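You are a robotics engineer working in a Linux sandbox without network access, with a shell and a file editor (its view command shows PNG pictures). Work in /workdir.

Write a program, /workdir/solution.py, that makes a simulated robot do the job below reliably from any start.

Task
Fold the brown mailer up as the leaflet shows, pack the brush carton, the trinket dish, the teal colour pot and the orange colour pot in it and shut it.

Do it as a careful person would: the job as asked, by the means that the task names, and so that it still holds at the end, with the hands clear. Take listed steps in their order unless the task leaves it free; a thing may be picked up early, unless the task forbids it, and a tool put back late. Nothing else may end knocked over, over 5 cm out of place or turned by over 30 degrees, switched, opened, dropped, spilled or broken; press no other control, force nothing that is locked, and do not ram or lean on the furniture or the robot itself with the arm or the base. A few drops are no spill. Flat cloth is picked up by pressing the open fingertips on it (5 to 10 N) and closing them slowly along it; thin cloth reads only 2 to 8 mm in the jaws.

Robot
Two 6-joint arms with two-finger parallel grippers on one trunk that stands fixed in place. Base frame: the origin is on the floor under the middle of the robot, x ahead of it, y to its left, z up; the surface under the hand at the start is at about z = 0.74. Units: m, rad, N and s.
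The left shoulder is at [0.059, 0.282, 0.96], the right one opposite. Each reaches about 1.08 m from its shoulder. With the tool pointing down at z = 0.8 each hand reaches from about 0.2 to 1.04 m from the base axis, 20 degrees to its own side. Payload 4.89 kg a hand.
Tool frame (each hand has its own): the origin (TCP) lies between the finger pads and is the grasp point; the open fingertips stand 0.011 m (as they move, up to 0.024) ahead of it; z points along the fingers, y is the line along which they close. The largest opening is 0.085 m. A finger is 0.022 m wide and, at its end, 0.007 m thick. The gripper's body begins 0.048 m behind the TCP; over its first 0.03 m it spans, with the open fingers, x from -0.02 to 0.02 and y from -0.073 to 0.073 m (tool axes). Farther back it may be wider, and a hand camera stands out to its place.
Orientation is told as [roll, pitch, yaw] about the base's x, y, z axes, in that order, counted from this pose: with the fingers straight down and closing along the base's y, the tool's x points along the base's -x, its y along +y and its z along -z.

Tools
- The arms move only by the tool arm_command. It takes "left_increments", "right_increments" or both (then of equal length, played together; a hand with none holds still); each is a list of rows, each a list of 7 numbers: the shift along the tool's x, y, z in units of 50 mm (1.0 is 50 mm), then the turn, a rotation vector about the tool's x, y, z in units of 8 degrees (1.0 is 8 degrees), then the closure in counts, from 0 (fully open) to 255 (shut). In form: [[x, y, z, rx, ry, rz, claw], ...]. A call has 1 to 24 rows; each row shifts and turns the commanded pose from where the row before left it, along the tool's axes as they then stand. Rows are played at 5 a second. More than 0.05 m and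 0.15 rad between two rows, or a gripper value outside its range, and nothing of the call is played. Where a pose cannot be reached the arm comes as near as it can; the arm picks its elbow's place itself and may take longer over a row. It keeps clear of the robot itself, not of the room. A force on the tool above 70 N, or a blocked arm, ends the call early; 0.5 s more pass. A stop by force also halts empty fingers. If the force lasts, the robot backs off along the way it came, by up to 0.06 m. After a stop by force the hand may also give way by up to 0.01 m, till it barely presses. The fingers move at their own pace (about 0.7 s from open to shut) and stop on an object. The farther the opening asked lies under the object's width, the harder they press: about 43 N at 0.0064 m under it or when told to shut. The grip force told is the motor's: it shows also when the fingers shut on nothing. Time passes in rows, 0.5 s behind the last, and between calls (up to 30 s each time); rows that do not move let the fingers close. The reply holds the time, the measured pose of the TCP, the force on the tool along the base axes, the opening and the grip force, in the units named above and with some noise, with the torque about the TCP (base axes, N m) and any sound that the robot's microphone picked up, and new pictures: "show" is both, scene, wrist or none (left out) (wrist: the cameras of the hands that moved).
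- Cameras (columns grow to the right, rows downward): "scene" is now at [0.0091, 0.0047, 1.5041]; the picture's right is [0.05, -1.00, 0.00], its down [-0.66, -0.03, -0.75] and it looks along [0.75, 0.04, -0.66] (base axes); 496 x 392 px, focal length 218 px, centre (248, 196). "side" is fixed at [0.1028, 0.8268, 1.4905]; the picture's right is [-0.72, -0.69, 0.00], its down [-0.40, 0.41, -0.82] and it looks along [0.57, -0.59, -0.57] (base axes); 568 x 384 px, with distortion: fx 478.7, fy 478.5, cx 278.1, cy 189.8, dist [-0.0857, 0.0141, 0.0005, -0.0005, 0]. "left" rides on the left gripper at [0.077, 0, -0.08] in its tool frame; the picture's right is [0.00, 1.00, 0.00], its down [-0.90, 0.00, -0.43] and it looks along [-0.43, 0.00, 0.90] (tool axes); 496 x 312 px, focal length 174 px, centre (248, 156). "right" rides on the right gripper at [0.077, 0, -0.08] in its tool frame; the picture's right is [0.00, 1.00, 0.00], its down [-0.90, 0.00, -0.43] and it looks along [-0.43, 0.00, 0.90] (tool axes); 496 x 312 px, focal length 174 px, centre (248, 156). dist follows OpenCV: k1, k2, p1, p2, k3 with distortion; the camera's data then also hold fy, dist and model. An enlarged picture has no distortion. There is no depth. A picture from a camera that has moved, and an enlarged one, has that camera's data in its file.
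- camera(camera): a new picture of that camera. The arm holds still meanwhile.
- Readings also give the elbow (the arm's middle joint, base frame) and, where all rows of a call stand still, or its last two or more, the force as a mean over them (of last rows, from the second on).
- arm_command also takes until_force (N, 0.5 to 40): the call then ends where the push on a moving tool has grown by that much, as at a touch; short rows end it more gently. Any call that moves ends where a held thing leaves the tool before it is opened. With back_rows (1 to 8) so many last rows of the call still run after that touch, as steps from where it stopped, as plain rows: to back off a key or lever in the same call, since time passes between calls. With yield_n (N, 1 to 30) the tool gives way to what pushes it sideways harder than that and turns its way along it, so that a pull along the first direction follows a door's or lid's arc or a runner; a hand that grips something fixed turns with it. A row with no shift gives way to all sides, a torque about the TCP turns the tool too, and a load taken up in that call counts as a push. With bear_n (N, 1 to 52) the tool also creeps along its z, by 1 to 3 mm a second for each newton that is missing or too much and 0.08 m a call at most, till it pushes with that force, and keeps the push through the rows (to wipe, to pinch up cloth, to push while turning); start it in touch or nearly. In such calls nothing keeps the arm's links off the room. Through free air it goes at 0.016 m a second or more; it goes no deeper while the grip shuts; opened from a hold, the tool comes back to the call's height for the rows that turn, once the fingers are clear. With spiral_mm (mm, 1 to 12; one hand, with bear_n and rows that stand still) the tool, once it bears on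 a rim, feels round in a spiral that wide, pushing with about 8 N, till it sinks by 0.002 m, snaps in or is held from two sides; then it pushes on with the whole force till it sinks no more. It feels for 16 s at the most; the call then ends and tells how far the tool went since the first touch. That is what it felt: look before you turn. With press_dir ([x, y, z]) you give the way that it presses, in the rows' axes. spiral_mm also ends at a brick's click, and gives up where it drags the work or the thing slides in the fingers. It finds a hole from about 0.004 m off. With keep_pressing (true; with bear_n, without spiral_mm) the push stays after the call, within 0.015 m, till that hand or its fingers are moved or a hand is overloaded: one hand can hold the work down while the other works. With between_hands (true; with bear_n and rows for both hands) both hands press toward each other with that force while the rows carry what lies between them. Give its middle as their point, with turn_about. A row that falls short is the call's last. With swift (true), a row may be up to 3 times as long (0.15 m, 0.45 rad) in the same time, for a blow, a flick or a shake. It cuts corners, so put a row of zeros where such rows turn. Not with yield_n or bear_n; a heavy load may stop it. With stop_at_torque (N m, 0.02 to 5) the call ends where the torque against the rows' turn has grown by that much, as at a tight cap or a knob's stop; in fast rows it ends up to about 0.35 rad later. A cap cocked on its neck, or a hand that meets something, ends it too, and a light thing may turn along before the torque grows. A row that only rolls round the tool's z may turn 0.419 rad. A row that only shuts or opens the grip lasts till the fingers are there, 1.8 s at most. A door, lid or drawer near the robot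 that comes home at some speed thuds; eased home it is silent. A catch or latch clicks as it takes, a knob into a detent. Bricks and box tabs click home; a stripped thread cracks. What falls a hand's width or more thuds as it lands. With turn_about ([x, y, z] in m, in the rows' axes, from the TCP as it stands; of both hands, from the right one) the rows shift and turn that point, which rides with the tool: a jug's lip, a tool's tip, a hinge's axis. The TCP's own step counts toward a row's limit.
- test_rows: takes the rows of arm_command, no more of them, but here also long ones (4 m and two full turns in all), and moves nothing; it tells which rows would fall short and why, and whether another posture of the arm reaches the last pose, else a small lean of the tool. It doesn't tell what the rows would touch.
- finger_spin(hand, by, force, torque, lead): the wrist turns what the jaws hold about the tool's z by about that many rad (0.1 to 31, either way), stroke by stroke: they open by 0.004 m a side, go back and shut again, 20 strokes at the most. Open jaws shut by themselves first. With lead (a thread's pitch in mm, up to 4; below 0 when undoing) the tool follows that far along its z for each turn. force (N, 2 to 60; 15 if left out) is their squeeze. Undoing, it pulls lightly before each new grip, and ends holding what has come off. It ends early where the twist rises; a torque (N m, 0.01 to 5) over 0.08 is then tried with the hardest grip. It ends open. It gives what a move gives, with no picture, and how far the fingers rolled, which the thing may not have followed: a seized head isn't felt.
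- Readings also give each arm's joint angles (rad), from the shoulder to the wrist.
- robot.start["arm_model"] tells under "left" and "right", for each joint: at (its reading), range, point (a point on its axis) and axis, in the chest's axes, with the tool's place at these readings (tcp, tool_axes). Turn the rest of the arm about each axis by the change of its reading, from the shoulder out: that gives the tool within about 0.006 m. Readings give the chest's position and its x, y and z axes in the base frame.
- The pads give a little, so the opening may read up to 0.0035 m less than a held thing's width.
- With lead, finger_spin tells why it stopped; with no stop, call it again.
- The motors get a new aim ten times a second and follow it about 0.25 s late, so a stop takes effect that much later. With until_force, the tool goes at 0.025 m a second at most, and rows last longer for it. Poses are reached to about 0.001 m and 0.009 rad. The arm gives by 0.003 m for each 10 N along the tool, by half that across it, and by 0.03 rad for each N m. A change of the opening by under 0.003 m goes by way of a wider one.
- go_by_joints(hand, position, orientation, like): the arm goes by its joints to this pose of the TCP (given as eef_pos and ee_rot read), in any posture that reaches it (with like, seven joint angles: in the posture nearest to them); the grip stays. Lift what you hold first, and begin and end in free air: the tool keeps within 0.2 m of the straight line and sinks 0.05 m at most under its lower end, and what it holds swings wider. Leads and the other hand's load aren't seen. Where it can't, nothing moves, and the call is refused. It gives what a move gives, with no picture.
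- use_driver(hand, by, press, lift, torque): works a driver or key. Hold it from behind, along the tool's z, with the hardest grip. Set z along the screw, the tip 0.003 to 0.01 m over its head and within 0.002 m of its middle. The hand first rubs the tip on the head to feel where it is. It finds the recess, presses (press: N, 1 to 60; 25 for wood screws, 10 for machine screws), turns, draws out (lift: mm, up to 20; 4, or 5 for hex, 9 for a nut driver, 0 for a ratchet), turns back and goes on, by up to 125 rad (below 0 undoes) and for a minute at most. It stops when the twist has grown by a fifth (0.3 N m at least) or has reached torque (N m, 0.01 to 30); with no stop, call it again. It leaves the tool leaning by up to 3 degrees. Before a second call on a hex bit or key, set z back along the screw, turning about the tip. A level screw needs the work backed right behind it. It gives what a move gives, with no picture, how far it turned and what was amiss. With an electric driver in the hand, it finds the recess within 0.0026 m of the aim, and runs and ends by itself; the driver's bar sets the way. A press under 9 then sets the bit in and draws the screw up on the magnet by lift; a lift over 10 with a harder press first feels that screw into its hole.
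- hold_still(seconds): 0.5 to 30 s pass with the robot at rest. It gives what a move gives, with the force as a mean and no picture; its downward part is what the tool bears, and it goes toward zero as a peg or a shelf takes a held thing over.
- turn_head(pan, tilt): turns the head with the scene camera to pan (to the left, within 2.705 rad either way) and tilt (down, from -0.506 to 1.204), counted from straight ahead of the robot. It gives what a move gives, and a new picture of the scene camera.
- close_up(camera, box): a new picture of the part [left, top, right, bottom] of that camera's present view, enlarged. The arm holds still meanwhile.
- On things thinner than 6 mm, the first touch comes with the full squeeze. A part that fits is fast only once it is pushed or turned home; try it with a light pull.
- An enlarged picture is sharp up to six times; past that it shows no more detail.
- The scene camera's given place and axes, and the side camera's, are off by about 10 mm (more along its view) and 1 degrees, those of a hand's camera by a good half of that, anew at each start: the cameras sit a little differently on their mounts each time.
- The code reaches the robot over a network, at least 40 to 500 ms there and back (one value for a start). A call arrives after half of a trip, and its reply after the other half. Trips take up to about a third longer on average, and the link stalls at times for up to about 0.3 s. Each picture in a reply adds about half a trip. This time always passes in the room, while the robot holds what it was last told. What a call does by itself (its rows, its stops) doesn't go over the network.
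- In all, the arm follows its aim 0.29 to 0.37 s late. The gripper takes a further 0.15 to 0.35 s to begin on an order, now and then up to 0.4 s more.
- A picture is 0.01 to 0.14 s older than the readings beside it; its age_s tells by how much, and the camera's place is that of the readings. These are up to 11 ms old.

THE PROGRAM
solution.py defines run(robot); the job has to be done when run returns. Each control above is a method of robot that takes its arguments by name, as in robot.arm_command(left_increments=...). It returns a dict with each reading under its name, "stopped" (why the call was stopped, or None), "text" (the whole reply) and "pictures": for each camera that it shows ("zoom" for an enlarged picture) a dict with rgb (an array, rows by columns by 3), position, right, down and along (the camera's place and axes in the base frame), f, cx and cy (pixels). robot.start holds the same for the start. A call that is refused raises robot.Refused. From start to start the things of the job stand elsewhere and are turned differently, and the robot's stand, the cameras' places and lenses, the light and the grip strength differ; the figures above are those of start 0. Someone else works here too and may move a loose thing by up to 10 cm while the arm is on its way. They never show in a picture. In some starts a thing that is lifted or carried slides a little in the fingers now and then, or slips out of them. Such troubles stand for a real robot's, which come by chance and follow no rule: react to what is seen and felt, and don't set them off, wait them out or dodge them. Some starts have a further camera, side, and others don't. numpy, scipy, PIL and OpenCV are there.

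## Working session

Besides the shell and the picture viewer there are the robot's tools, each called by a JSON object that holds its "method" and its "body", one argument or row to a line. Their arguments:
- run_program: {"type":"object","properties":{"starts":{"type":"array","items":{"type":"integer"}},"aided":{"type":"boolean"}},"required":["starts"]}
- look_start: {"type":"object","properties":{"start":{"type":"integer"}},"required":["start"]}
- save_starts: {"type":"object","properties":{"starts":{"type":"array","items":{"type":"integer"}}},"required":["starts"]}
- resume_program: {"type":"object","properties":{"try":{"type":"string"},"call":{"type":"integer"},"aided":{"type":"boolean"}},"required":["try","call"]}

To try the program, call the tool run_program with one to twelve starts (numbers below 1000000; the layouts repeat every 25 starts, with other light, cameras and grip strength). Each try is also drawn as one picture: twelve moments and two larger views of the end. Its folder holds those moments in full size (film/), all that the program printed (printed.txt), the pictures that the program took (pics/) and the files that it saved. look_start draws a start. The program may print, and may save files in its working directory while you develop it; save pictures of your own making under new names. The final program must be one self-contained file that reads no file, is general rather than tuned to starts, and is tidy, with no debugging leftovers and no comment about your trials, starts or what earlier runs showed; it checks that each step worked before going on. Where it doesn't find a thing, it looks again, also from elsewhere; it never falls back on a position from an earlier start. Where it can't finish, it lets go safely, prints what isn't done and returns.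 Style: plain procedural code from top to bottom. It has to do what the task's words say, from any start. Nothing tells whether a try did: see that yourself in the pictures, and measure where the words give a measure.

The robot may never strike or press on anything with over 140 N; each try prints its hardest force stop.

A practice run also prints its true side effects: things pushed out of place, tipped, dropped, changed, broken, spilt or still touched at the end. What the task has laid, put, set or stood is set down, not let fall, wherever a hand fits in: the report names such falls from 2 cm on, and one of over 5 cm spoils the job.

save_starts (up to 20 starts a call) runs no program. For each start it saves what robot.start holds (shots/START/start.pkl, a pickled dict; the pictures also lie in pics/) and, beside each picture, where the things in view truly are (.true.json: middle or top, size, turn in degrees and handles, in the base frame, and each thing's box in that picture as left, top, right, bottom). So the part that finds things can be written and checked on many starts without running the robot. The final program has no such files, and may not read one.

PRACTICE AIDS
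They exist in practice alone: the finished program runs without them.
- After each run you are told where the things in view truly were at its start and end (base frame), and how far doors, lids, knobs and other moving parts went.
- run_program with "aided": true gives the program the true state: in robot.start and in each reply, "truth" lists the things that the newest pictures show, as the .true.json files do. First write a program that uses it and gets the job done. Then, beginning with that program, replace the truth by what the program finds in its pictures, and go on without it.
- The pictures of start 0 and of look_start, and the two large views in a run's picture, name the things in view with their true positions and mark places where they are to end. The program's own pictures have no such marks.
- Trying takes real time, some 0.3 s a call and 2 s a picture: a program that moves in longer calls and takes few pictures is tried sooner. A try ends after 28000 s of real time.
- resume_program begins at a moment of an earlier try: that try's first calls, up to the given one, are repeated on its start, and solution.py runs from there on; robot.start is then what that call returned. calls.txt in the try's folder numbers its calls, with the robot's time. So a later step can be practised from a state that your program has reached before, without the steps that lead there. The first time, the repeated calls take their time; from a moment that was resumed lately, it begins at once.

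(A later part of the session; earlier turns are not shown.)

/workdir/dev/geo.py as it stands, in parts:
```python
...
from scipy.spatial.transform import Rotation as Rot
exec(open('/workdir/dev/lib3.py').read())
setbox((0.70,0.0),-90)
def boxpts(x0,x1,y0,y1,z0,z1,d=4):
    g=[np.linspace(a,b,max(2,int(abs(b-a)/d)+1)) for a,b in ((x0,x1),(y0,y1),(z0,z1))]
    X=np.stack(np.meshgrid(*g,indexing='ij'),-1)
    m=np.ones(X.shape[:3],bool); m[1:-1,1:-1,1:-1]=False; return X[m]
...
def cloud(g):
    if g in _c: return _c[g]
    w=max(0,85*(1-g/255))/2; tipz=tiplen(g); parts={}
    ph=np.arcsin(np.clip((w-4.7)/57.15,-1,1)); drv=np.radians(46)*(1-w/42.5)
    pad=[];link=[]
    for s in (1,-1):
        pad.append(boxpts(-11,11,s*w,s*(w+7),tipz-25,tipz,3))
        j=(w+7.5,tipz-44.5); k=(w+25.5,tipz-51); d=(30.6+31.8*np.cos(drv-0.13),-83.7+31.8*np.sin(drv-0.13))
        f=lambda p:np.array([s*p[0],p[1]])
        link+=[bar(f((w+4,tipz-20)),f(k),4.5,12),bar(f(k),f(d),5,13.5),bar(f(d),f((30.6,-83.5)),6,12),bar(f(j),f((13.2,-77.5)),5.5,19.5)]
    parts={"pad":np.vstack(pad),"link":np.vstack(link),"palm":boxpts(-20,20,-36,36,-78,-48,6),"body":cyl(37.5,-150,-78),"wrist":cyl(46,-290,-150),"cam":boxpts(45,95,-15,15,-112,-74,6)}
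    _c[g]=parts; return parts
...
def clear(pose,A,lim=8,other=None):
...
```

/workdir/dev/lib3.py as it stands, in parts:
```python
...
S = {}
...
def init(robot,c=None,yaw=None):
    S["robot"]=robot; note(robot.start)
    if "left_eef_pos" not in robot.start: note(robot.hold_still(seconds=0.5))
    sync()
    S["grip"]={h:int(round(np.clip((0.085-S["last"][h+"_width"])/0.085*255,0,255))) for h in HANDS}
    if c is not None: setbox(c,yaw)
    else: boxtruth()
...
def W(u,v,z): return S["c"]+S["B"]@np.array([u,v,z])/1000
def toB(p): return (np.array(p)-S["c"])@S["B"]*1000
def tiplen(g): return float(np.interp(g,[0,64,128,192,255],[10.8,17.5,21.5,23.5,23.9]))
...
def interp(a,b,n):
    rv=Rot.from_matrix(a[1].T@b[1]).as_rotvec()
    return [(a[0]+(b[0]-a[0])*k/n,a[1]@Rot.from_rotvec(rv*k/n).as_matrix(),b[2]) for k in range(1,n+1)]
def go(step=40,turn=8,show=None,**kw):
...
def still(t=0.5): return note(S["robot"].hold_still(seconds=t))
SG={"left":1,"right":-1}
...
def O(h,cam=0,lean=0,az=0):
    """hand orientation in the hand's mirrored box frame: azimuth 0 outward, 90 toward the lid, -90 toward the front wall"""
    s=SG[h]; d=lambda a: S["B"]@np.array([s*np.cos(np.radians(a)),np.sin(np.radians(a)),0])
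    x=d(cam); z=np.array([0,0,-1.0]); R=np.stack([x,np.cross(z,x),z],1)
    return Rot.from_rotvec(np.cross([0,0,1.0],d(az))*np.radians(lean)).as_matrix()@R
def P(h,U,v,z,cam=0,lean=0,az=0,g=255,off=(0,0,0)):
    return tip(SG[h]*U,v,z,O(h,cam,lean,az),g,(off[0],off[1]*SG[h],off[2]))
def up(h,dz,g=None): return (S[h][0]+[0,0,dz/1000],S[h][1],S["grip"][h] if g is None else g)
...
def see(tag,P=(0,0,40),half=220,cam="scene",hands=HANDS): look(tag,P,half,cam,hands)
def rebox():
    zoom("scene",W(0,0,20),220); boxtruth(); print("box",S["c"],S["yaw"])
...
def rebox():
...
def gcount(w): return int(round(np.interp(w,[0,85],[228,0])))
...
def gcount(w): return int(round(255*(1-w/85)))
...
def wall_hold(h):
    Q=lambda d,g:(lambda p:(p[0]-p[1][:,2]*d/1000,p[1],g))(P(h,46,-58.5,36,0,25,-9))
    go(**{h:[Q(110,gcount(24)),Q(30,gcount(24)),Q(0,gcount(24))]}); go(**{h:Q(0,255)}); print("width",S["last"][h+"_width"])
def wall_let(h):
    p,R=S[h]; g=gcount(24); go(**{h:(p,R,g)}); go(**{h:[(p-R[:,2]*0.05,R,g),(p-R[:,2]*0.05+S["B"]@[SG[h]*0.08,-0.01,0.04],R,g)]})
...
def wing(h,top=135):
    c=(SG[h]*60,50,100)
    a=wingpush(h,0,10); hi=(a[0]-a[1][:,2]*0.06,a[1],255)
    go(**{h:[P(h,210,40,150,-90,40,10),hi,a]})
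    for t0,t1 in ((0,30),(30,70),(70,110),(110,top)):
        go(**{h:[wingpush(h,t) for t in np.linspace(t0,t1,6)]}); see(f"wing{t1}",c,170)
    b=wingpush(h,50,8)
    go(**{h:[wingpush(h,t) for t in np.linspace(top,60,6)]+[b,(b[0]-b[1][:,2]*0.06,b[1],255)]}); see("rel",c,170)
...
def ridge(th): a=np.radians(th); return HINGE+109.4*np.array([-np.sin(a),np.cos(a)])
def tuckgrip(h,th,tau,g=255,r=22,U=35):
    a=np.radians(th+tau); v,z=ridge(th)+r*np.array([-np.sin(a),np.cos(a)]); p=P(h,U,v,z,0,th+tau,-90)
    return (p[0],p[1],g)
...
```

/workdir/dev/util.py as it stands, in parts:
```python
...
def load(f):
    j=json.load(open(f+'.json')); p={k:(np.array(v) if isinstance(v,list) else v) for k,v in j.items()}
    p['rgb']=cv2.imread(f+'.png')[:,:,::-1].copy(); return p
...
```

View /workdir/view/m.png

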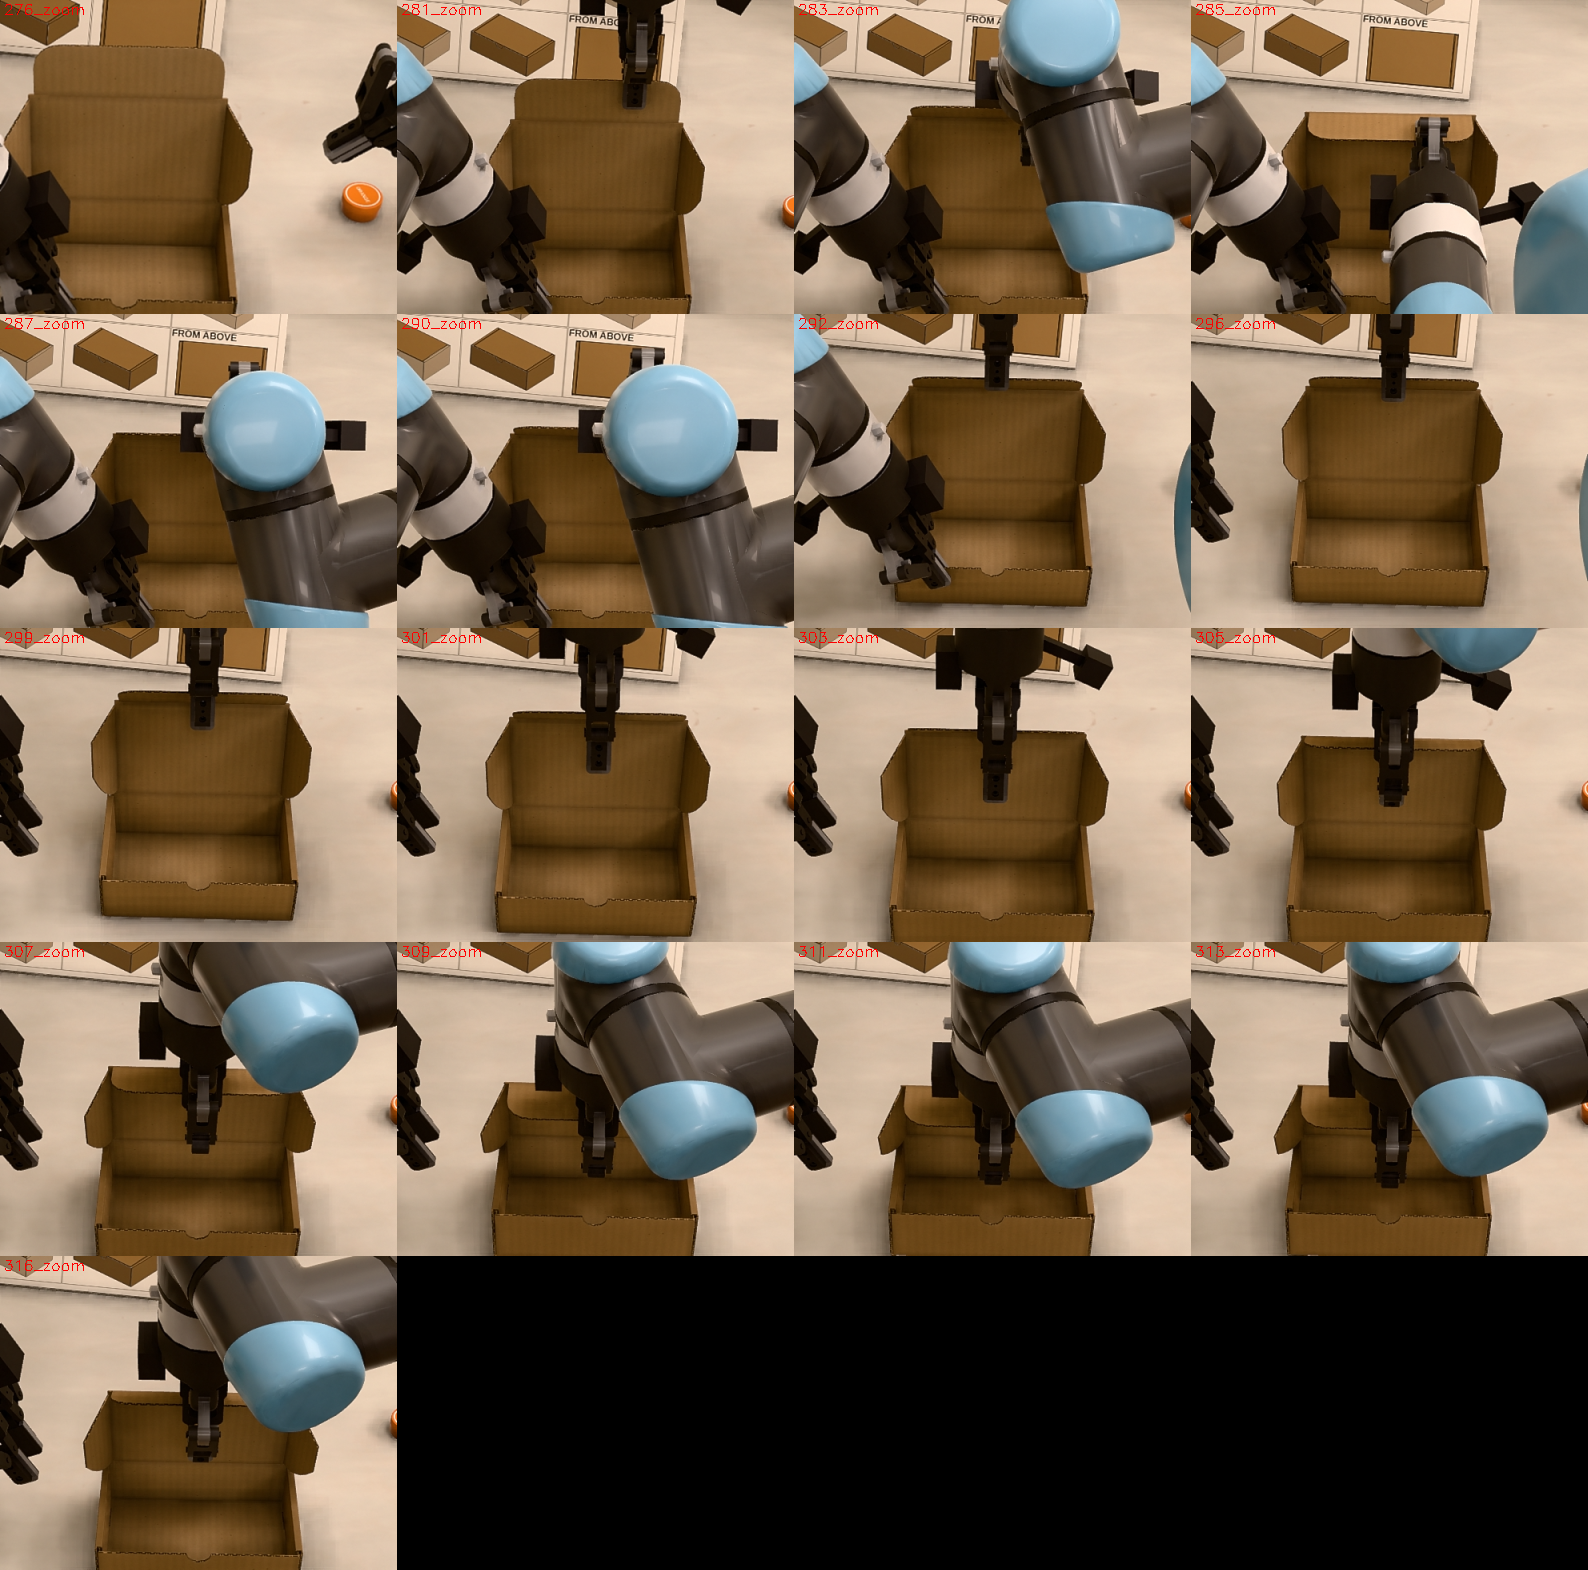

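```bash
cd /workdir; sed -n '193,204p' runs/028_start0/calls.txt | tr '\n' ';'; python3 - <<'EOF'
import json,glob
for t in json.load(open('/workdir/shots/0/pics/000_scene.true.json')) if isinstance(json.load(open('/workdir/shots/0/pics/000_scene.true.json')),list) else json.load(open('/workdir/shots/0/pics/000_scene.true.json'))['things']:
    if 'mailer' not in t['name'] or 'inside' in t['name']: print(t)
EOF
python3 - <<'EOF'
s=open('/workdir/dev/geo.py').read()
s=s.replace('"cam":boxpts(45,95,-15,15,-112,-74,6)}','"cam":boxpts(45,95,-15,15,-112,-74,6),"lump":boxpts(-58,-35,-18,18,-135,-92,6)}')
open('/workdir/dev/geo.py','w').write(s)
EOF
cat >> dev/lib3.py <<'EOF'
def lay(h,U,v,half,cam,tilt,az,grip,g,gap=1.0):
    """pose that sets an item (gripped with the tips 'grip' mm over its underside) on the floor, tipped about one bottom edge"""
    R=O(h,cam,tilt,az); d=S["B"]@np.array([SG[h]*np.cos(np.radians(az)),np.sin(np.radians(az)),0]); t=np.radians(tilt)
    edge=W(SG[h]*U,v,2+gap)+d*half/1000; mid=edge+(-d*np.cos(t)+np.array([0,0,np.sin(t)]))*half/1000
    return (mid-R[:,2]*(grip+tiplen(g))/1000,R,g)
EOF
cat > /tmp/t.py <<'EOF'
exec(open('/workdir/dev/geo.py').read())
A=dict(F=86,B=86,fe=90,be=90,ow=90,wt=90,iw=90)
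for n,h,U,v,half,cam,tilt,az,grip,w in (("pot","right",52,22,18.5,-90,18,180,8,37),("pot","right",52,-22,18.5,-90,18,180,8,37),("pot","right",-52,22,18.5,-90,18,0,8,37),("carton","left",20,34,14,0,22,-90,8,28),("carton","left",20,34,14,0,26,-90,8,28),("dish","left",18,-13,29,-90,0,0,7,58)):
    for ww in (w,w+8): print(n,ww,clear(lay(h,U,v,half,cam,tilt,az,grip,gcount(ww)),A,16))
EOF
python3 /tmp/t.py
```

```text
193 311.8 s arm_command;194 311.9 s close_up;195 315.5 s arm_command;196 317.5 s arm_command;197 317.7 s close_up;198 319.0 s arm_command;199 320.6 s arm_command;200 321.8 s hold_still;201 322.0 s close_up;202 324.1 s arm_command;203 327.1 s arm_command;204 328.7 s arm_command;{'name': 'brush carton', 'centre': [0.725, 0.344, 0.749], 'size': [0.095, 0.028, 0.018], 'yaw': -128.0, 'tilt': 0, 'foot_top_z': [0.74, 0.758], 'box': [176, 207, 193, 222]}
{'name': 'brown mailer inside', 'top': [0.756, 0.048, 0.742], 'size': [0.142, 0.086], 'yaw': -94.0}
{'name': 'trinket dish', 'centre': [0.946, 0.316, 0.75], 'size': [0.058, 0.055, 0.02], 'yaw': -110.0, 'tilt': 0, 'foot_top_z': [0.74, 0.76], 'box': [195, 181, 205, 189]}
{'name': 'colour pot', 'centre': [0.817, -0.344, 0.75], 'size': [0.037, 0.037, 0.021], 'yaw': -179.0, 'tilt': 0, 'foot_top_z': [0.74, 0.761], 'box': [322, 203, 330, 211]}
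{'name': 'colour pot', 'centre': [0.821, -0.221, 0.75], 'size': [0.037, 0.037, 0.021], 'yaw': -159.0, 'tilt': 0, 'foot_top_z': [0.74, 0.761], 'box': [297, 201, 305, 209]}
{'name': 'brass thumb nut', 'centre': [0.83, 0.415, 0.746], 'size': [0.025, 0.025, 0.012], 'yaw': -90.0, 'tilt': 0, 'foot_top_z': [0.74, 0.752]}
{'name': 'letter d block', 'centre': [0.68, 0.505, 0.76], 'size': [0.016, 0.028, 0.031], 'yaw': 94.0, 'tilt': 0, 'foot_top_z': [0.745, 0.776], 'box': [144, 214, 150, 222]}
{'name': 'letter a block', 'centre': [0.74, 0.505, 0.76], 'size': [0.016, 0.028, 0.031], 'yaw': -85.0, 'tilt': 0, 'foot_top_z': [0.745, 0.776], 'box': [149, 206, 155, 213]}
pot 37 base/pad:6 Lid/body:4 Lid/wrist:13 Lid/lump:-1 Tk/body:7 Tk/wrist:-0 Tk/lump:2 Rbe/pad:14 Rbe/link:15 Row/link:15 Riw/pad:12 Riw/link:12 table/link:24
pot 45 base/pad:5 Lid/body:4 Lid/wrist:12 Lid/lump:-1 Tk/body:7 Tk/wrist:-0 Tk/lump:2 Rbe/pad:11 Rbe/link:12 Row/pad:13 Row/link:12 Riw/pad:9 Riw/link:9 table/link:23
pot 37 base/pad:6 Rfe/pad:14 Rfe/link:15 Row/link:15 Riw/pad:12 Riw/link:12 table/link:24
pot 45 base/pad:5 Rfe/pad:11 Rfe/link:12 Row/pad:13 Row/link:12 Riw/pad:9 Riw/link:9 table/link:23
pot 37 base/pad:6 Lid/body:4 Lid/wrist:13 Lid/lump:-1 Tk/body:7 Tk/wrist:-0 Tk/lump:2 Lbe/pad:14 Lbe/link:15 Low/link:15 Liw/pad:12 Liw/link:12 table/link:24
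pot 45 base/pad:5 Lid/body:4 Lid/wrist:12 Lid/lump:-1 Tk/body:7 Tk/wrist:-0 Tk/lump:2 Lbe/pad:11 Lbe/link:12 Low/pad:13 Low/link:12 Liw/pad:9 Liw/link:9 table/link:23
carton 28 base/pad:6 F/link:13 B/pad:7 B/link:12 Lid/link:8 table/link:23
carton 36 base/pad:4 F/link:11 B/pad:4 B/link:8 Lid/link:5 table/link:22
carton 28 base/pad:5 F/link:6 B/pad:9 B/link:16 Lid/link:13 table/link:22
carton 36 base/pad:3 F/link:5 B/pad:5 B/link:12 Lid/link:10 table/link:20
dish 58 base/pad:8 Lfe/link:13 Low/link:12 Liw/link:10
dish 66 base/pad:8 Lfe/link:9 Low/link:8 Liw/link:6
```

```bash
cd /workdir; cat >> dev/lib3.py <<'EOF'
def rot(ax,deg): return Rot.from_rotvec(np.array(ax,float)*np.radians(deg)).as_matrix()
def grasp(o,R,pitch,grip,g,back=0):
    """o, R: underside middle and axes of the item, x toward the hand's camera; pitch leans the wrist toward the camera"""
    T=R@rot((0,1,0),pitch)@np.diag([1.0,-1,-1])
    return (o+R[:,2]*grip/1000-T[:,2]*(tiplen(g)+back)/1000,T,g)
def spot(h,U,v,half,cam,tilt,az,gap=1.0):
    d=lambda a:S["B"]@np.array([SG[h]*np.cos(np.radians(a)),np.sin(np.radians(a)),0])
    Q=rot(np.cross([0,0,1.0],d(az)),tilt); x=d(cam); R=Q@np.stack([x,np.cross([0,0,1.0],x),[0,0,1.0]],1)
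    edge=W(SG[h]*U,v,2+gap)+d(az)*half/1000
    return edge-Q@d(az)*half/1000,R
def pack(h,c,camyaw,width,pitch,grip,U,v,cam,tilt,az):
    o=np.array([c[0],c[1],0.74]); R=rot((0,0,1),camyaw); g=gcount(width+20); gs=gcount(width-8)
    rz=lambda p,dz:(p[0]+[0,0,dz/1000],p[1],p[2])
    go(**{h:[rz(grasp(o,R,pitch,grip,g),110),rz(grasp(o,R,pitch,grip,g),25)]}); S["robot"].camera(camera=h)
    p=grasp(o,R,pitch,grip,gcount(width)); go(**{h:(p[0],p[1],g)},step=15); go(**{h:(p[0],p[1],gs)}); w=S["last"][h+"_width"]*1000; print("width",w)
    go(**{h:rz((p[0],p[1],gs),85)}); r=still(1); print("load",r[h+"_mean force"]); S["robot"].camera(camera=h)
    o,R=spot(h,U,v,width/2,cam,tilt,az); q=grasp(o,R,pitch,grip,gcount(width)); q=(q[0],q[1],gs)
    go(**{h:[(q[0]-q[1][:,2]*0.075,q[1],gs),(q[0]-q[1][:,2]*0.012,q[1],gs)]},step=25); go(**{h:q},step=4); see("down",(0,0,30),130)
    g=gcount(w+9); go(**{h:(q[0],q[1],g)}); go(**{h:[(q[0]-q[1][:,2]*0.03,q[1],g),(q[0]-q[1][:,2]*0.09,q[1],g)]},step=20)
    go(**{h:P(h,210,-20,130,-90,10,0,g)}); see("placed",(0,0,30),130)
    print([(t["name"],toB(t["centre"]).round(0).tolist(),round(t["yaw"]-S["yaw"]),t["tilt"]) for t in S["truth"] if t["name"] in("colour pot","brush carton","trinket dish") and abs(toB(t["centre"])[0])<95])
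EOF
cat > /tmp/t.py <<'EOF'
exec(open('/workdir/dev/geo.py').read())
A=dict(F=86,B=86,fe=90,be=90,ow=90,wt=90,iw=90)
for n,h,U,v,w,cam,tilt,az,grip,pitch in (("pot","right",52,21,37,-90,18,180,10,15),("pot","right",52,-21,37,-90,18,180,10,15),("carton","left",21,34,28,0,24,-90,8,0),("dish","left",18,-13,58,-90,0,0,7,10)):
    for ww in (w,w+8): print(n,ww,clear(grasp(*spot(h,U,v,w/2,cam,tilt,az),pitch,grip,gcount(ww)),A,12))
EOF
python3 /tmp/t.py
cat dev/lib3.py - > solution.py <<'EOF'
def run(robot):
    init(robot,(0.7049,-0.0011),-89.2)
    go(left=P("left",210,-20,150,-90,20,0),right=P("right",210,-20,150,-90,10,0))
    pack("right",(0.817,-0.344),180,37,15,10,52,21,-90,18,180)
    pack("right",(0.821,-0.221),180,37,15,10,52,-21,-90,18,180)
    pack("left",(0.725,0.344),52,28,0,8,21,34,0,24,-90)
    pack("left",(0.946,0.316),160,58,10,7,18,-13,-90,0,0)
    rebox()
EOF
```

```text
pot 37 base/pad:6 Riw/link:11 table/link:23
pot 45 base/pad:4 Rbe/pad:10 Row/link:11 Riw/pad:8 Riw/link:8 table/link:21
pot 37 base/pad:6 F/link:5 F/palm:11 Riw/link:11 table/link:23
pot 45 base/pad:4 F/link:4 F/palm:10 Rfe/pad:10 Rfe/link:10 Row/link:11 Riw/pad:8 Riw/link:8 table/link:21
carton 28 base/pad:5 F/link:9 B/pad:8 Lid/link:11 table/link:23
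carton 36 base/pad:4 F/link:8 B/pad:4 B/link:10 Lid/link:7 table/link:21
dish 58 base/pad:6 Lfe/link:11 Low/link:12 Liw/link:8 table/link:23
dish 66 base/pad:6 Lfe/link:7 Low/link:8 Liw/link:5 table/link:23
```

{"method": "resume_program", "body": {
  "try": "028_start0",
  "call": 201,
  "aided": true
}}

```text
start 0: the program ran to its end; ended at 416 s after 59 calls; force stops 0; side effects: none; picture: runs/030_start0/film.png
truly, at the start (base frame, m): brown mailer middle [0.752, 0.048, 0.741], turned -94.0 degrees; brush carton middle [0.725, 0.344, 0.749], turned -128.0 degrees; brown mailer inside top [0.756, 0.048, 0.742], turned -94.0 degrees; trinket dish middle [0.946, 0.316, 0.75], turned -110.0 degrees; colour pot middle [0.817, -0.344, 0.75], turned -179.0 degrees; colour pot middle [0.821, -0.221, 0.75], turned -159.0 degrees; brown mailer left inner wall middle [0.764, 0.224, 0.741], turned to 0.0 degrees (shut 90.0, open 0.0); brown mailer left wall top middle [0.762, 0.195, 0.741], turned to 0.0 degrees (shut 90.0, open 0.0); brown mailer left front ear middle [0.679, 0.167, 0.741], turned to -0.0 degrees (shut 90.0, open 0.0); brown mailer left outer wall middle [0.76, 0.166, 0.741], turned to -0.0 degrees (shut 90.0, open 0.0); brass thumb nut middle [0.83, 0.415, 0.746], turned -90.0 degrees; brown mailer left back ear middle [0.841, 0.155, 0.741], turned to 0.0 degrees (shut 90.0, open 0.0); letter d block middle [0.68, 0.505, 0.76], turned 94.0 degrees; letter a block middle [0.74, 0.505, 0.76], turned -85.0 degrees; brown mailer right inner wall middle [0.739, -0.128, 0.741], turned to 0.0 degrees (shut 90.0, open 0.0); brown mailer right wall top middle [0.741, -0.099, 0.741], turned to 0.0 degrees (shut 90.0, open 0.0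)
truly, at the end (base frame, m): brown mailer middle [0.602, -0.095, 0.741], turned -81.0 degrees; brush carton middle [0.65, -0.123, 0.768], turned -80.0 degrees; brown mailer inside top [0.606, -0.094, 0.742], turned -81.0 degrees; trinket dish middle [0.693, 0.017, 0.75], turned -89.0 degrees; colour pot middle [0.648, -0.151, 0.752], turned -179.0 degrees; colour pot middle [0.664, -0.199, 0.75], turned -98.0 degrees; brown mailer right lid wing middle [0.653, -0.189, 0.847], turned to 22.8 degrees (shut 90.0, open 0.0); brown mailer right wall top middle [0.615, -0.183, 0.795], turned to 96.1 degrees (shut 90.0, open 0.0); brown mailer lid middle [0.646, -0.088, 0.848], turned to 20.4 degrees (shut 90.0, open 0.0); brown mailer tuck flap middle [0.624, -0.092, 0.923], turned to 0.2 degrees (shut 90.0, open 0.0); brown mailer right outer wall middle [0.616, -0.185, 0.768], turned to 89.5 degrees (shut 90.0, open 0.0); brown mailer right inner wall middle [0.615, -0.18, 0.768], turned to 83.1 degrees (shut 90.0, open 0.0); brown mailer right front ear middle [0.582, -0.188, 0.768], turned to 89.5 degrees (shut 90.0, open 0.0); brown mailer back wall middle [0.659, -0.086, 0.768], turned to 85.7 degrees (shut 90.0, open 0.0); brown mailer left lid wing middle [0.63, 0.013, 0.849], turned to 0.5 degrees (shut 90.0, open 0.0); brown mailer front wall middle [0.544, -0.104, 0.768], turned to 85.8 degrees (shut 90.0, open 0.0)
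truly, parts that move: brown mailer left inner wall turns from 90 (shut) to 0 (open) degrees: 0 at the start, 0 to 89.8 on the way, 89.8 at the end; brown mailer left wall top turns from 90 (shut) to 0 (open) degrees: 0 at the start, 0 to 89.5 on the way, 89.4 at the end; brown mailer left front ear turns from 90 (shut) to 0 (open) degrees: -0 at the start, -0 to 89.5 on the way, 89.5 at the end; brown mailer left outer wall turns from 90 (shut) to 0 (open) degrees: -0 at the start, -0 to 89.5 on the way, 89.5 at the end; brown mailer left back ear turns from 90 (shut) to 0 (open) degrees: 0 at the start, 0 to 89.5 on the way, 89.5 at the end; brown mailer right inner wall turns from 90 (shut) to 0 (open) degrees: 0 at the start, 0 to 106.9 on the way, 83.1 at the end; brown mailer right wall top turns from 90 (shut) to 0 (open) degrees: 0 at the start, 0 to 100.2 on the way, 96.1 at the end; brown mailer front wall turns from 90 (shut) to 0 (open) degrees: 85.8 at the start, 85.8 to 85.8 on the way, 85.8 at the end
width 36.900000000000006
load [-0.02, -0.09, -0.34]
down t341.1 L[-210.8  -20.4  149.4] f[ 0.1  1.  -0.2] R[49.  20.8 17.3] f[ 0.2 -0.3 -0.1] B=86 F=86 Lid=1 Liw=90 Lwt=89 Rbe=90 Rfe=90 Riw=91 Row=90 Rwt=89
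placed t346.9 L[-210.6  -20.2  149.5] f[-0.3  0.1  1. ] R[211.3 -22.6 130.5] f[-0.3 -0.2  0.8] Lfe=90 Low=90 Lwg=1 Lwt=89 Rbe=90 Rfe=90 Riw=91 Row=90 Rwt=89
[('colour pot', [48.0, 21.0, 12.0], -89, 0)]
width 36.8
load [0.02, 0.23, -0.33]
down t361.2 L[-210.8  -20.4  149.5] f[ 0.3 -0.1  0.1] R[ 48.4 -22.1  17.6] f[-0.3 -0.3 -0.3] Lid=7 Lwg=1 Lwt=89 Rbe=90 Rfe=90 Riw=89 Row=90 Rwg=31 Rwt=91 box[-156.2   -8.7    1. ] -11 tilt0
placed t366.9 L[-210.6  -20.3  149.5] f[-0.2  0.1  0. ] R[211.1 -20.5 130.8] f[ 0.5 -1.9  0.1] B=86 F=86 Lfe=90 Lid=7 Liw=90 Low=90 Lwg=1 Lwt=89 Rwg=31 box[-156.2   -8.7    1. ] -11 tilt0
[('colour pot', [48.0, -20.0, 10.0], -69, 0)]
width 26.9
load [-0.06, -0.01, -0.16]
down t384.7 L[-19.3  27.4  44.1] f[ -4.  -15.4  55.7] R[211.6 -21.8 132. ] f[-1.  -0.1 -0.8] B=86 F=86 Lid=5 Rbe=89 Rfe=89 Riw=83 Row=89 Rwg=26 Rwt=97 box[-79.    9.2   1. ] -16 tilt0
placed t392.3 L[-211.7  -21.   129.1] f[-0.1  0.3  0.4] R[211.3 -20.3 130.9] f[-0.2  0.4  0.4] B=86 F=86 Lbe=90 Lid=7 Low=90 Lwg=1 Lwt=89 Rwg=26 Rwt=96 box[-77.    5.2   1. ] -15 tilt0
[('brush carton', [-22.0, 20.0, 38.0], -17, 38), ('colour pot', [-9.0, 16.0, 12.0], 248, 0), ('colour pot', [48.0, -20.0, 10.0], -69, 0)]
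width 57.4
load [-0.14, 0.01, -0.32]
down t408.7 L[-18.4 -12.3  11.7] f[-1.7  1.6  7.1] R[211.4 -20.5 130.9] f[-0.5  0.3 -0.2] B=86 Lfe=90 Lid=49 Low=90 Lwg=7 Lwt=89 Rbe=90 Rfe=90 Row=90 Rwg=19 Rwt=96 box[  92.5 -100.2   25. ] 9 tilt25
placed t414.9 L[-210.8  -21.1  129.6] f[0.4 0.1 0.1] R[211.  -20.2 130.9] f[-0.3 -0.1 -0.9] B=86 F=86 Lid=20 Lwt=89 Rbe=90 Rfe=90 Row=90 Rwg=23 Rwt=96 box[  92.5 -104.2    1. ] 8 tilt0
[('trinket dish', [-18.0, -12.0, 10.0], 0, 0)]
box [601.9 -95.3] -81.1
```

```bash
cd /workdir; python3 - <<'EOF'
s=open('/workdir/dev/lib3.py').read()
s=s.replace('''go(**{h:[(q[0]-q[1][:,2]*0.075,q[1],gs),(q[0]-q[1][:,2]*0.012,q[1],gs)]},step=25)''','''go(**{h:[P(h,215,-25,85,cam,15,-90,gs),(W(SG[h]*U*0.5,min(v,0)-10,112),q[1],gs),rz(q,50),rz(q,12)]},step=25)''')
s=s.replace('''go(**{h:[(q[0]-q[1][:,2]*0.03,q[1],g),(q[0]-q[1][:,2]*0.09,q[1],g)]},step=20)''','''go(**{h:[rz((q[0],q[1],g),25),(W(SG[h]*U*0.5,min(v,0)-10,112),q[1],g)]},step=20)''')
s=s.replace('''go(**{h:P(h,210,-20,130,-90,10,0,g)}); see("placed"''','''go(**{h:P(h,230,-25,110,-90,10,0,g)}); see("placed"''')
open('/workdir/dev/lib3.py','w').write(s)
EOF
cat dev/lib3.py - > solution.py <<'EOF'
def run(robot):
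    init(robot,(0.7049,-0.0011),-89.2)
    go(left=P("left",230,-20,150,-90,20,0),right=P("right",230,-20,150,-90,10,0))
    pack("right",(0.817,-0.344),180,37,15,10,52,21,-90,18,180)
    pack("right",(0.821,-0.221),180,37,15,10,52,-21,-90,18,180)
    pack("left",(0.725,0.344),52,28,0,8,21,34,0,24,-90)
    pack("left",(0.946,0.316),160,58,10,7,18,-13,-90,0,0)
    rebox()
    wall_hold("right"); wing("left",145)
    wall_let("right"); wall_hold("left"); wing("right",145)
EOF
```

```text
(no output)
```

{"method": "resume_program", "body": {
  "try": "028_start0",
  "call": 201,
  "aided": true
}}

```text
start 0: the program ran to its end; ended at 463 s after 88 calls; force stops 0; side effects: kit box front is still touched; picture: runs/031_start0/film.png
truly, at the start (base frame, m): brown mailer middle [0.752, 0.048, 0.741], turned -94.0 degrees; brush carton middle [0.725, 0.344, 0.749], turned -128.0 degrees; brown mailer inside top [0.756, 0.048, 0.742], turned -94.0 degrees; trinket dish middle [0.946, 0.316, 0.75], turned -110.0 degrees; colour pot middle [0.817, -0.344, 0.75], turned -179.0 degrees; colour pot middle [0.821, -0.221, 0.75], turned -159.0 degrees; brown mailer left inner wall middle [0.764, 0.224, 0.741], turned to 0.0 degrees (shut 90.0, open 0.0); brown mailer left wall top middle [0.762, 0.195, 0.741], turned to 0.0 degrees (shut 90.0, open 0.0); brown mailer left front ear middle [0.679, 0.167, 0.741], turned to -0.0 degrees (shut 90.0, open 0.0); brown mailer left outer wall middle [0.76, 0.166, 0.741], turned to -0.0 degrees (shut 90.0, open 0.0); brass thumb nut middle [0.83, 0.415, 0.746], turned -90.0 degrees; brown mailer left back ear middle [0.841, 0.155, 0.741], turned to 0.0 degrees (shut 90.0, open 0.0); letter d block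 middle [0.68, 0.505, 0.76], turned 94.0 degrees; letter a block middle [0.74, 0.505, 0.76], turned -85.0 degrees; brown mailer right inner wall middle [0.739, -0.128, 0.741], turned to 0.0 degrees (shut 90.0, open 0.0); brown mailer right wall top middle [0.741, -0.099, 0.741], turned to 0.0 degrees (shut 90.0, open 0.0)
truly, at the end (base frame, m): brown mailer middle [0.707, 0.0, 0.741], turned -88.0 degrees; brush carton middle [0.743, 0.02, 0.751], turned -89.0 degrees; brown mailer inside top [0.711, 0.0, 0.742], turned -88.0 degrees; trinket dish middle [0.693, 0.018, 0.752], turned -89.0 degrees; colour pot middle [0.729, -0.049, 0.752], turned -177.0 degrees; colour pot middle [0.687, -0.051, 0.752], turned -158.0 degrees; brown mailer front wall middle [0.649, -0.002, 0.768], turned to 86.0 degrees (shut 90.0, open 0.0); brown mailer left wall top middle [0.704, 0.088, 0.795], turned to 89.4 degrees (shut 90.0, open 0.0); brown mailer left inner wall middle [0.704, 0.086, 0.769], turned to 89.8 degrees (shut 90.0, open 0.0); brown mailer left outer wall middle [0.704, 0.091, 0.768], turned to 89.5 degrees (shut 90.0, open 0.0); brown mailer right lid wing middle [0.756, -0.089, 0.853], turned to 68.5 degrees (shut 90.0, open 0.0); brown mailer left back ear middle [0.737, 0.089, 0.768], turned to 89.5 degrees (shut 90.0, open 0.0); brown mailer left lid wing middle [0.75, 0.09, 0.853], turned to 70.3 degrees (shut 90.0, open 0.0); brown mailer back wall middle [0.764, 0.002, 0.768], turned to 85.8 degrees (shut 90.0, open 0.0); brown mailer right wall top middle [0.709, -0.089, 0.795], turned to 88.6 degrees (shut 90.0, open 0.0); brown mailer lid middle [0.771, 0.002, 0.85], turned to -0.9 degrees (shut 90.0, open 0.0)
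truly, parts that move: brown mailer left inner wall turns from 90 (shut) to 0 (open) degrees: 0 at the start, 0 to 89.8 on the way, 89.8 at the end; brown mailer left wall top turns from 90 (shut) to 0 (open) degrees: 0 at the start, 0 to 89.4 on the way, 89.4 at the end; brown mailer left front ear turns from 90 (shut) to 0 (open) degrees: -0 at the start, -0 to 89.5 on the way, 89.5 at the end; brown mailer left outer wall turns from 90 (shut) to 0 (open) degrees: -0 at the start, -0 to 89.5 on the way, 89.5 at the end; brown mailer left back ear turns from 90 (shut) to 0 (open) degrees: 0 at the start, 0 to 89.5 on the way, 89.5 at the end; brown mailer right inner wall turns from 90 (shut) to 0 (open) degrees: 0 at the start, 0 to 90.6 on the way, 90.6 at the end; brown mailer right wall top turns from 90 (shut) to 0 (open) degrees: 0 at the start, 0 to 88.6 on the way, 88.6 at the end; brown mailer right lid wing turns from 90 (shut) to 0 (open) degrees: 0.1 at the start, 0.1 to 131.9 on the way, 68.5 at the end
Riw=91 Row=90 Rwt=89
[('brush carton', [-22.0, 37.0, 11.0], 0, 0), ('colour pot', [48.0, 20.0, 12.0], -89, 0), ('colour pot', [50.0, -21.0, 12.0], -68, 0)]
width 57.6
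load [0.02, -0.08, -0.3]
down t412.4 L[-19.7 -12.3   7.6] f[-0.5 -0.6  0.3] R[232.1 -25.8 110.2] f[-1.  -0.5  0. ] B=86 F=86 Lfe=90 Liw=90 Low=90 Lwt=89 Rfe=90 Riw=91 Row=90 Rwt=89
placed t417.9 L[-231.4  -25.5  108.8] f[ 0.5 -0.6  0.3] R[231.9 -25.8 110.3] f[ 0.4  0.5 -0.4] Lfe=90 Liw=90 Low=90 Lwg=1 Lwt=89 Rfe=90 Riw=91 Row=90 Rwt=89
[('brush carton', [-22.0, 37.0, 11.0], 0, 0), ('trinket dish', [-19.0, -13.0, 12.0], 0, 0), ('colour pot', [48.0, 20.0, 12.0], -89, 0), ('colour pot', [50.0, -21.0, 12.0], -68, 0)]
box [704.7  -1. ] -89.0
width 0.0018
wing30 t428.4 L[-121.2   54.4   87.1] f[-0.5  0.5 -0.9] R[ 45.9 -59.6  36. ] f[ 0.6 -1.3  0.9] B=86 F=86 Liw=90 Low=90 Lwg=21 Lwt=89 Rbe=90 Riw=91 Row=90 Rwt=89
wing70 t430.7 L[-104.9   31.8   87.1] f[-0.9  0.2  0.4] R[ 46.1 -59.3  36.1] f[ 0.9 -1.4 -0.1] F=86 Lid=4 Liw=90 Low=90 Lwg=61 Lwt=89 Rbe=90 Riw=91 Row=90 Rwt=89
wing110 t433.0 L[-79.9  26.5  87.5] f[-2.2  1.  -0.1] R[ 46.2 -59.1  36.1] f[ 0.5 -0.9  0.3] F=86 Lid=3 Liw=90 Low=90 Lwg=100 Lwt=89 Rbe=90 Riw=91 Row=90 Rwt=89 box[1.  0.3 1. ] -1 tilt0
wing145 t435.2 L[-60.5  33.4  87.2] f[-0.8  0.3 -0.9] R[ 46.4 -59.   36.1] f[ 1.2  0.2 -0.5] F=86 Lid=-1 Liw=90 Low=90 Lwg=135 Lwt=89 Rbe=90 Riw=91 Row=90 Rwt=89 box[1.  0.3 1. ] -1 tilt0
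rel t438.1 L[-167.6   48.9  125. ] f[-0.7  1.1  0. ] R[ 46.3 -59.2  36.2] f[ 0.3 -0.3 -0.6] B=86 F=86 Lid=-1 Lwg=70 Lwt=89 Rbe=90 Riw=91 Row=90 Rwt=89 box[1.  0.3 1. ] -1 tilt0
width 0.002
wing30 t453.1 L[-47.4 -57.7  35.8] f[-1.4 -2.2 -0.3] R[119.9  53.7  89. ] f[ 0.3  1.7 -1. ] B=86 F=86 Low=90 Lwg=70 Lwt=89 Rbe=90 Riw=91 Row=90 Rwg=25 Rwt=89
wing70 t455.3 L[-47.5 -57.5  35.9] f[-0.2 -1.1 -0.3] R[103.9  30.5  89.2] f[0.6 0.1 0.1] F=86 Lid=5 Low=90 Lwg=70 Lwt=89 Rbe=90 Riw=91 Row=90 Rwg=64 Rwt=89 box[-1.   1.3  1. ] 1 tilt0
wing110 t457.6 L[-47.8 -57.3  35.8] f[-1.3  0.  -0.2] R[78.4 24.  88.6] f[1.  0.5 0.5] F=86 Lid=3 Low=90 Lwg=70 Lwt=89 Rbe=90 Riw=91 Row=90 Rwg=100 Rwt=89 box[-1.   2.3  1. ] 1 tilt0
wing145 t459.9 L[-47.7 -57.2  35.9] f[-0.9 -0.3  0.1] R[59.9 31.3 88.4] f[0.8 0.4 0.5] B=86 F=86 Lid=-1 Low=90 Lwt=89 Rbe=90 Riw=91 Row=90 Rwg=132 Rwt=89 box[-1.   2.3  1. ] 1 tilt0
rel t462.7 L[-47.6 -57.3  35.9] f[-0.5 -0.7  0.6] R[167.   46.7 128.2] f[ 0.2 -0.5  0.3] B=86 F=86 Lid=-1 Low=90 Lwg=70 Lwt=89 Rbe=90 Row=90 Rwg=68 Rwt=89 box[-1.   2.3  1. ] 1 tilt0
```

```bash
cd /workdir; tail -1 runs/031_start0/calls.txt; cat >> dev/lib3.py <<'EOF'
def straddle(h,th,tau,rt,rl=40,lean=None,w=None,U=0):
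    a,b=np.radians(th+tau),np.radians(th); K=ridge(th)
    A=K+rt*np.array([-np.sin(a),np.cos(a)])+np.array([np.cos(a),np.sin(a)]); Bk=K+rl*np.array([np.sin(b),-np.cos(b)])+np.array([np.cos(b),np.sin(b)])
    d=Bk-A; w=np.hypot(*d) if w is None else w; l=np.degrees(np.arctan2(d[1],d[0])) if lean is None else lean
    v,z=A+w/2*np.array([np.cos(np.radians(l)),np.sin(np.radians(l))])
    return P(h,U,v,z,0,l,-90,gcount(w))
def tuck(h):
    c=(0,40,130); g=gcount(40)
    go(**{h:[tuckgrip(h,-4,4,g,85),tuckgrip(h,-4,4,g)]}); go(**{h:tuckgrip(h,-4,4)}); print("width",S["last"][h+"_width"])
    go(**{h:[tuckgrip(h,np.interp(t,[0,105],[-4,-14]),t) for t in np.linspace(5,105,15)]}); see("105",c,190)
    go(**{h:[tuckgrip(h,np.interp(t,[55,105],[-4,-14]),t) for t in np.linspace(98,57,7)]})
    go(**{h:tuckgrip(h,-4,57,g)}); go(**{h:tuckgrip(h,-4,57,g,80)}); see("rel",c,190)
EOF
cat dev/lib3.py - > solution.py <<'EOF'
def run(robot):
    init(robot,(0.7068,0.000),-88.2); h="right"; c=(0,20,90)
    S["grip"]["left"]=255
    go(right=[P(h,170,20,260,0,10,0),P(h,35,50,270,0,0,0,gcount(40))])
    tuck(h)
    p=straddle(h,-5,52,24,0,0,70)
    go(right=[(p[0]+[0,0,0.05],p[1],p[2]),(p[0]+[0,0,0.012],p[1],p[2])]); see("over",c,190)
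    go(right=[straddle(h,-3,70,28,0,0,70),straddle(h,0,92,32,0,0,70)],step=10); see("down",c,190)
    wall_let("left")
    for a in ((15,92,33,0,-5,65),(30,92,33,0,-15,60),(40,93,33,42),(50,96,31,41),(60,100,29,39),(66,100,27,38),(71,98,24,36),(76,96,19,34)):
        go(right=straddle(h,*a),step=10); see(str(a[:2]),c,190)
    go(right=up(h,0,gcount(60))); go(right=up(h,60)); see("off",c,190)
EOF
```

```text
289 462.9 s close_up
```

{"method": "resume_program", "body": {
  "try": "031_start0",
  "call": 289,
  "aided": true
}}

```text
start 0: the program ran to its end; ended at 513 s after 38 calls; force stops 0; side effects: none; picture: runs/032_start0/film.png
truly, at the start (base frame, m): brown mailer middle [0.752, 0.048, 0.741], turned -94.0 degrees; brush carton middle [0.725, 0.344, 0.749], turned -128.0 degrees; brown mailer inside top [0.756, 0.048, 0.742], turned -94.0 degrees; trinket dish middle [0.946, 0.316, 0.75], turned -110.0 degrees; colour pot middle [0.817, -0.344, 0.75], turned -179.0 degrees; colour pot middle [0.821, -0.221, 0.75], turned -159.0 degrees; brown mailer left inner wall middle [0.764, 0.224, 0.741], turned to 0.0 degrees (shut 90.0, open 0.0); brown mailer left wall top middle [0.762, 0.195, 0.741], turned to 0.0 degrees (shut 90.0, open 0.0); brown mailer left front ear middle [0.679, 0.167, 0.741], turned to -0.0 degrees (shut 90.0, open 0.0); brown mailer left outer wall middle [0.76, 0.166, 0.741], turned to -0.0 degrees (shut 90.0, open 0.0); brass thumb nut middle [0.83, 0.415, 0.746], turned -90.0 degrees; brown mailer left back ear middle [0.841, 0.155, 0.741], turned to 0.0 degrees (shut 90.0, open 0.0); letter d block middle [0.68, 0.505, 0.76], turned 94.0 degrees; letter a block middle [0.74, 0.505, 0.76], turned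 -85.0 degrees; brown mailer right inner wall middle [0.739, -0.128, 0.741], turned to 0.0 degrees (shut 90.0, open 0.0); brown mailer right wall top middle [0.741, -0.099, 0.741], turned to 0.0 degrees (shut 90.0, open 0.0)
truly, at the end (base frame, m): brown mailer middle [0.656, 0.0, 0.741], turned -88.0 degrees; brush carton middle [0.693, 0.021, 0.751], turned -88.0 degrees; brown mailer inside top [0.66, 0.0, 0.742], turned -88.0 degrees; trinket dish middle [0.647, 0.018, 0.752], turned -91.0 degrees; colour pot middle [0.682, -0.05, 0.753], turned -180.0 degrees; colour pot middle [0.639, -0.051, 0.753], turned -157.0 degrees; brown mailer tuck flap middle [0.658, 0.0, 0.904], turned to 68.1 degrees (shut 90.0, open 0.0); brown mailer lid middle [0.696, 0.001, 0.848], turned to 13.4 degrees (shut 90.0, open 0.0); brown mailer left lid wing middle [0.675, 0.09, 0.845], turned to 68.3 degrees (shut 90.0, open 0.0); brown mailer right lid wing middle [0.68, -0.09, 0.845], turned to 66.3 degrees (shut 90.0, open 0.0); brown mailer left wall top middle [0.653, 0.089, 0.795], turned to 96.9 degrees (shut 90.0, open 0.0); brown mailer left front ear middle [0.62, 0.088, 0.768], turned to 89.5 degrees (shut 90.0, open 0.0); brown mailer left outer wall middle [0.653, 0.091, 0.768], turned to 89.6 degrees (shut 90.0, open 0.0); brown mailer left inner wall middle [0.653, 0.086, 0.768], turned to 83.4 degrees (shut 90.0, open 0.0); brown mailer right wall top middle [0.658, -0.089, 0.795], turned to 97.0 degrees (shut 90.0, open 0.0); brown mailer back wall middle [0.711, 0.001, 0.768], turned to 91.4 degrees (shut 90.0, open 0.0)
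truly, parts that move: brown mailer left inner wall turns from 90 (shut) to 0 (open) degrees: 0 at the start, 0 to 89.8 on the way, 83.4 at the end; brown mailer left wall top turns from 90 (shut) to 0 (open) degrees: 0 at the start, 0 to 97 on the way, 96.9 at the end; brown mailer left front ear turns from 90 (shut) to 0 (open) degrees: -0 at the start, -0 to 89.5 on the way, 89.5 at the end; brown mailer left outer wall turns from 90 (shut) to 0 (open) degrees: -0 at the start, -0 to 89.6 on the way, 89.6 at the end; brown mailer left back ear turns from 90 (shut) to 0 (open) degrees: 0 at the start, 0 to 89.5 on the way, 89.4 at the end; brown mailer right inner wall turns from 90 (shut) to 0 (open) degrees: 0 at the start, 0 to 90.6 on the way, 83.4 at the end; brown mailer right wall top turns from 90 (shut) to 0 (open) degrees: 0 at the start, 0 to 97.1 on the way, 97 at the end; brown mailer right lid wing turns from 90 (shut) to 0 (open) degrees: 0.1 at the start, 0.1 to 131.6 on the way, 66.3 at the end
t475.2 L[-47.4 -58.4  36. ] f[0.1 1.7 0.1] R[ 34.5  62.9 162. ] f[-0.  -1.3 -0.1] F=86 Lbe=89 Lfe=90 Lid=-8 Liw=90 Low=90 Lwt=89 Rwg=68 Rwt=89 Tk=103
rel t480.7 L[-47.5 -58.7  35.9] f[ 0.2 -0.2  0.1] R[ 34.9   1.9 213.6] f[ 0.5  0.3 -0.9] B=85 F=86 Lbe=89 Lfe=90 Liw=90 Low=90 Lwg=70 Lwt=89 Rwg=68 Tk=56
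over t483.4 L[-47.7 -58.6  35.9] f[-0.2 -0.2 -0.1] R[  0.8  87.8 194.1] f[ 0.1 -0.   0.6] B=85 F=86 Lbe=89 Lfe=90 Lid=1 Liw=90 Low=90 Lwg=70 Lwt=89 Tk=56
down t485.4 L[-47.5 -58.6  35.8] f[-0.3 -0.6 -0.5] R[  0.4  62.7 165.2] f[0.  0.  2.7] F=86 Lbe=89 Lfe=90 Lid=8 Liw=90 Low=90 Lwg=70 Lwt=89 Rwg=68 Tk=88
(15, 92) t491.4 L[-148.4  -71.9  121.5] f[-0.5 -0.4  0.2] R[  0.7  32.  150.1] f[-0.7 -0.2  1.4] B=85 Lfe=90 Lid=17 Liw=90 Low=90 Lwg=70 Lwt=89 Rwg=68 Rwt=89 Tk=92
(30, 92) t494.1 L[-148.4  -71.9  121.5] f[ 0.9 -0.3 -0.1] R[  0.3   6.8 125.5] f[0.  0.7 1.5] B=85 F=86 Lfe=90 Lid=28 Lwg=70 Lwt=89 Riw=91 Rwg=68 Rwt=89 Tk=97
(40, 93) t496.3 L[-148.4  -71.9  121.6] f[-0.6  0.4  0.1] R[ -0.9  -7.8 112.7] f[-1.4  1.2  3.7] B=86 F=86 Lfe=89 Lid=30 Lwg=71 Lwt=91 Riw=87 Rwg=70 Rwt=92 Tk=116 box[ -1.5 -16.8   1. ] 0 tilt0
(50, 96) t498.3 L[-148.4  -71.9  121.6] f[ 0.3 -0.7  0.2] R[ -0.7 -15.8 102.1] f[0.6 0.5 3.9] B=86 F=86 Lid=29 Liw=88 Lwg=71 Lwt=93 Riw=87 Rwg=69 Rwt=94 Tk=126 box[ -2.  -30.8   1. ] 0 tilt0
  stopped stopped in row 2 (right hand): the held thing left the tool; the commanded pose is now the measured one
(60, 100) t501.2 L[-148.4  -71.9  121.5] f[0.  0.1 0.3] R[ -0.6 -20.4  91. ] f[0.3 1.1 2.7] B=86 F=86 Lid=21 Lwg=69 Lwt=93 Rbe=90 Riw=87 Rwg=68 Rwt=94 Tk=126 box[ -2.5 -46.7   1. ] 0 tilt0
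(66, 100) t502.7 L[-148.5  -72.   121.7] f[-0.1  0.1 -1. ] R[ -0.4 -25.7  85.4] f[-2.4  0.9 10. ] B=88 F=86 Lid=26 Lwg=69 Lwt=93 Rbe=90 Riw=87 Rwg=68 Rwt=94 Tk=127 box[ -2.5 -46.7   1. ] 0 tilt0
(71, 98) t504.5 L[-148.4  -72.1  121.6] f[0.  0.2 0.3] R[ -0.5 -27.2  83.1] f[-1.6  4.7 13. ] B=89 F=86 Lid=28 Liw=87 Lwg=69 Lwt=93 Riw=87 Rwg=67 Rwt=94 Tk=129 box[ -2.5 -46.7   1. ] 0 tilt0
  stopped stopped in row 1 (right hand): the held thing left the tool; the commanded pose is now the measured one
(76, 96) t509.0 L[-148.4  -71.9  121.6] f[0.1 0.  0.3] R[ -0.1 -32.4  82.3] f[0.1 1.  3.9] B=91 F=86 Lid=24 Liw=83 Lwg=68 Lwt=97 Riw=83 Rwg=66 Rwt=97 Tk=127 box[ -1.6 -50.8   1. ] 0 tilt0
off t512.3 L[-148.4  -72.   121.5] f[-0.1 -0.5  0.5] R[  0.  -34.  144.1] f[-0.4 -0.3 -0.2] B=91 Lfe=90 Lid=13 Liw=83 Low=90 Lwg=68 Lwt=97 Rwg=66 Rwt=97 Tk=68 box[ -1.6 -50.8   1. ] 0 tilt0
```

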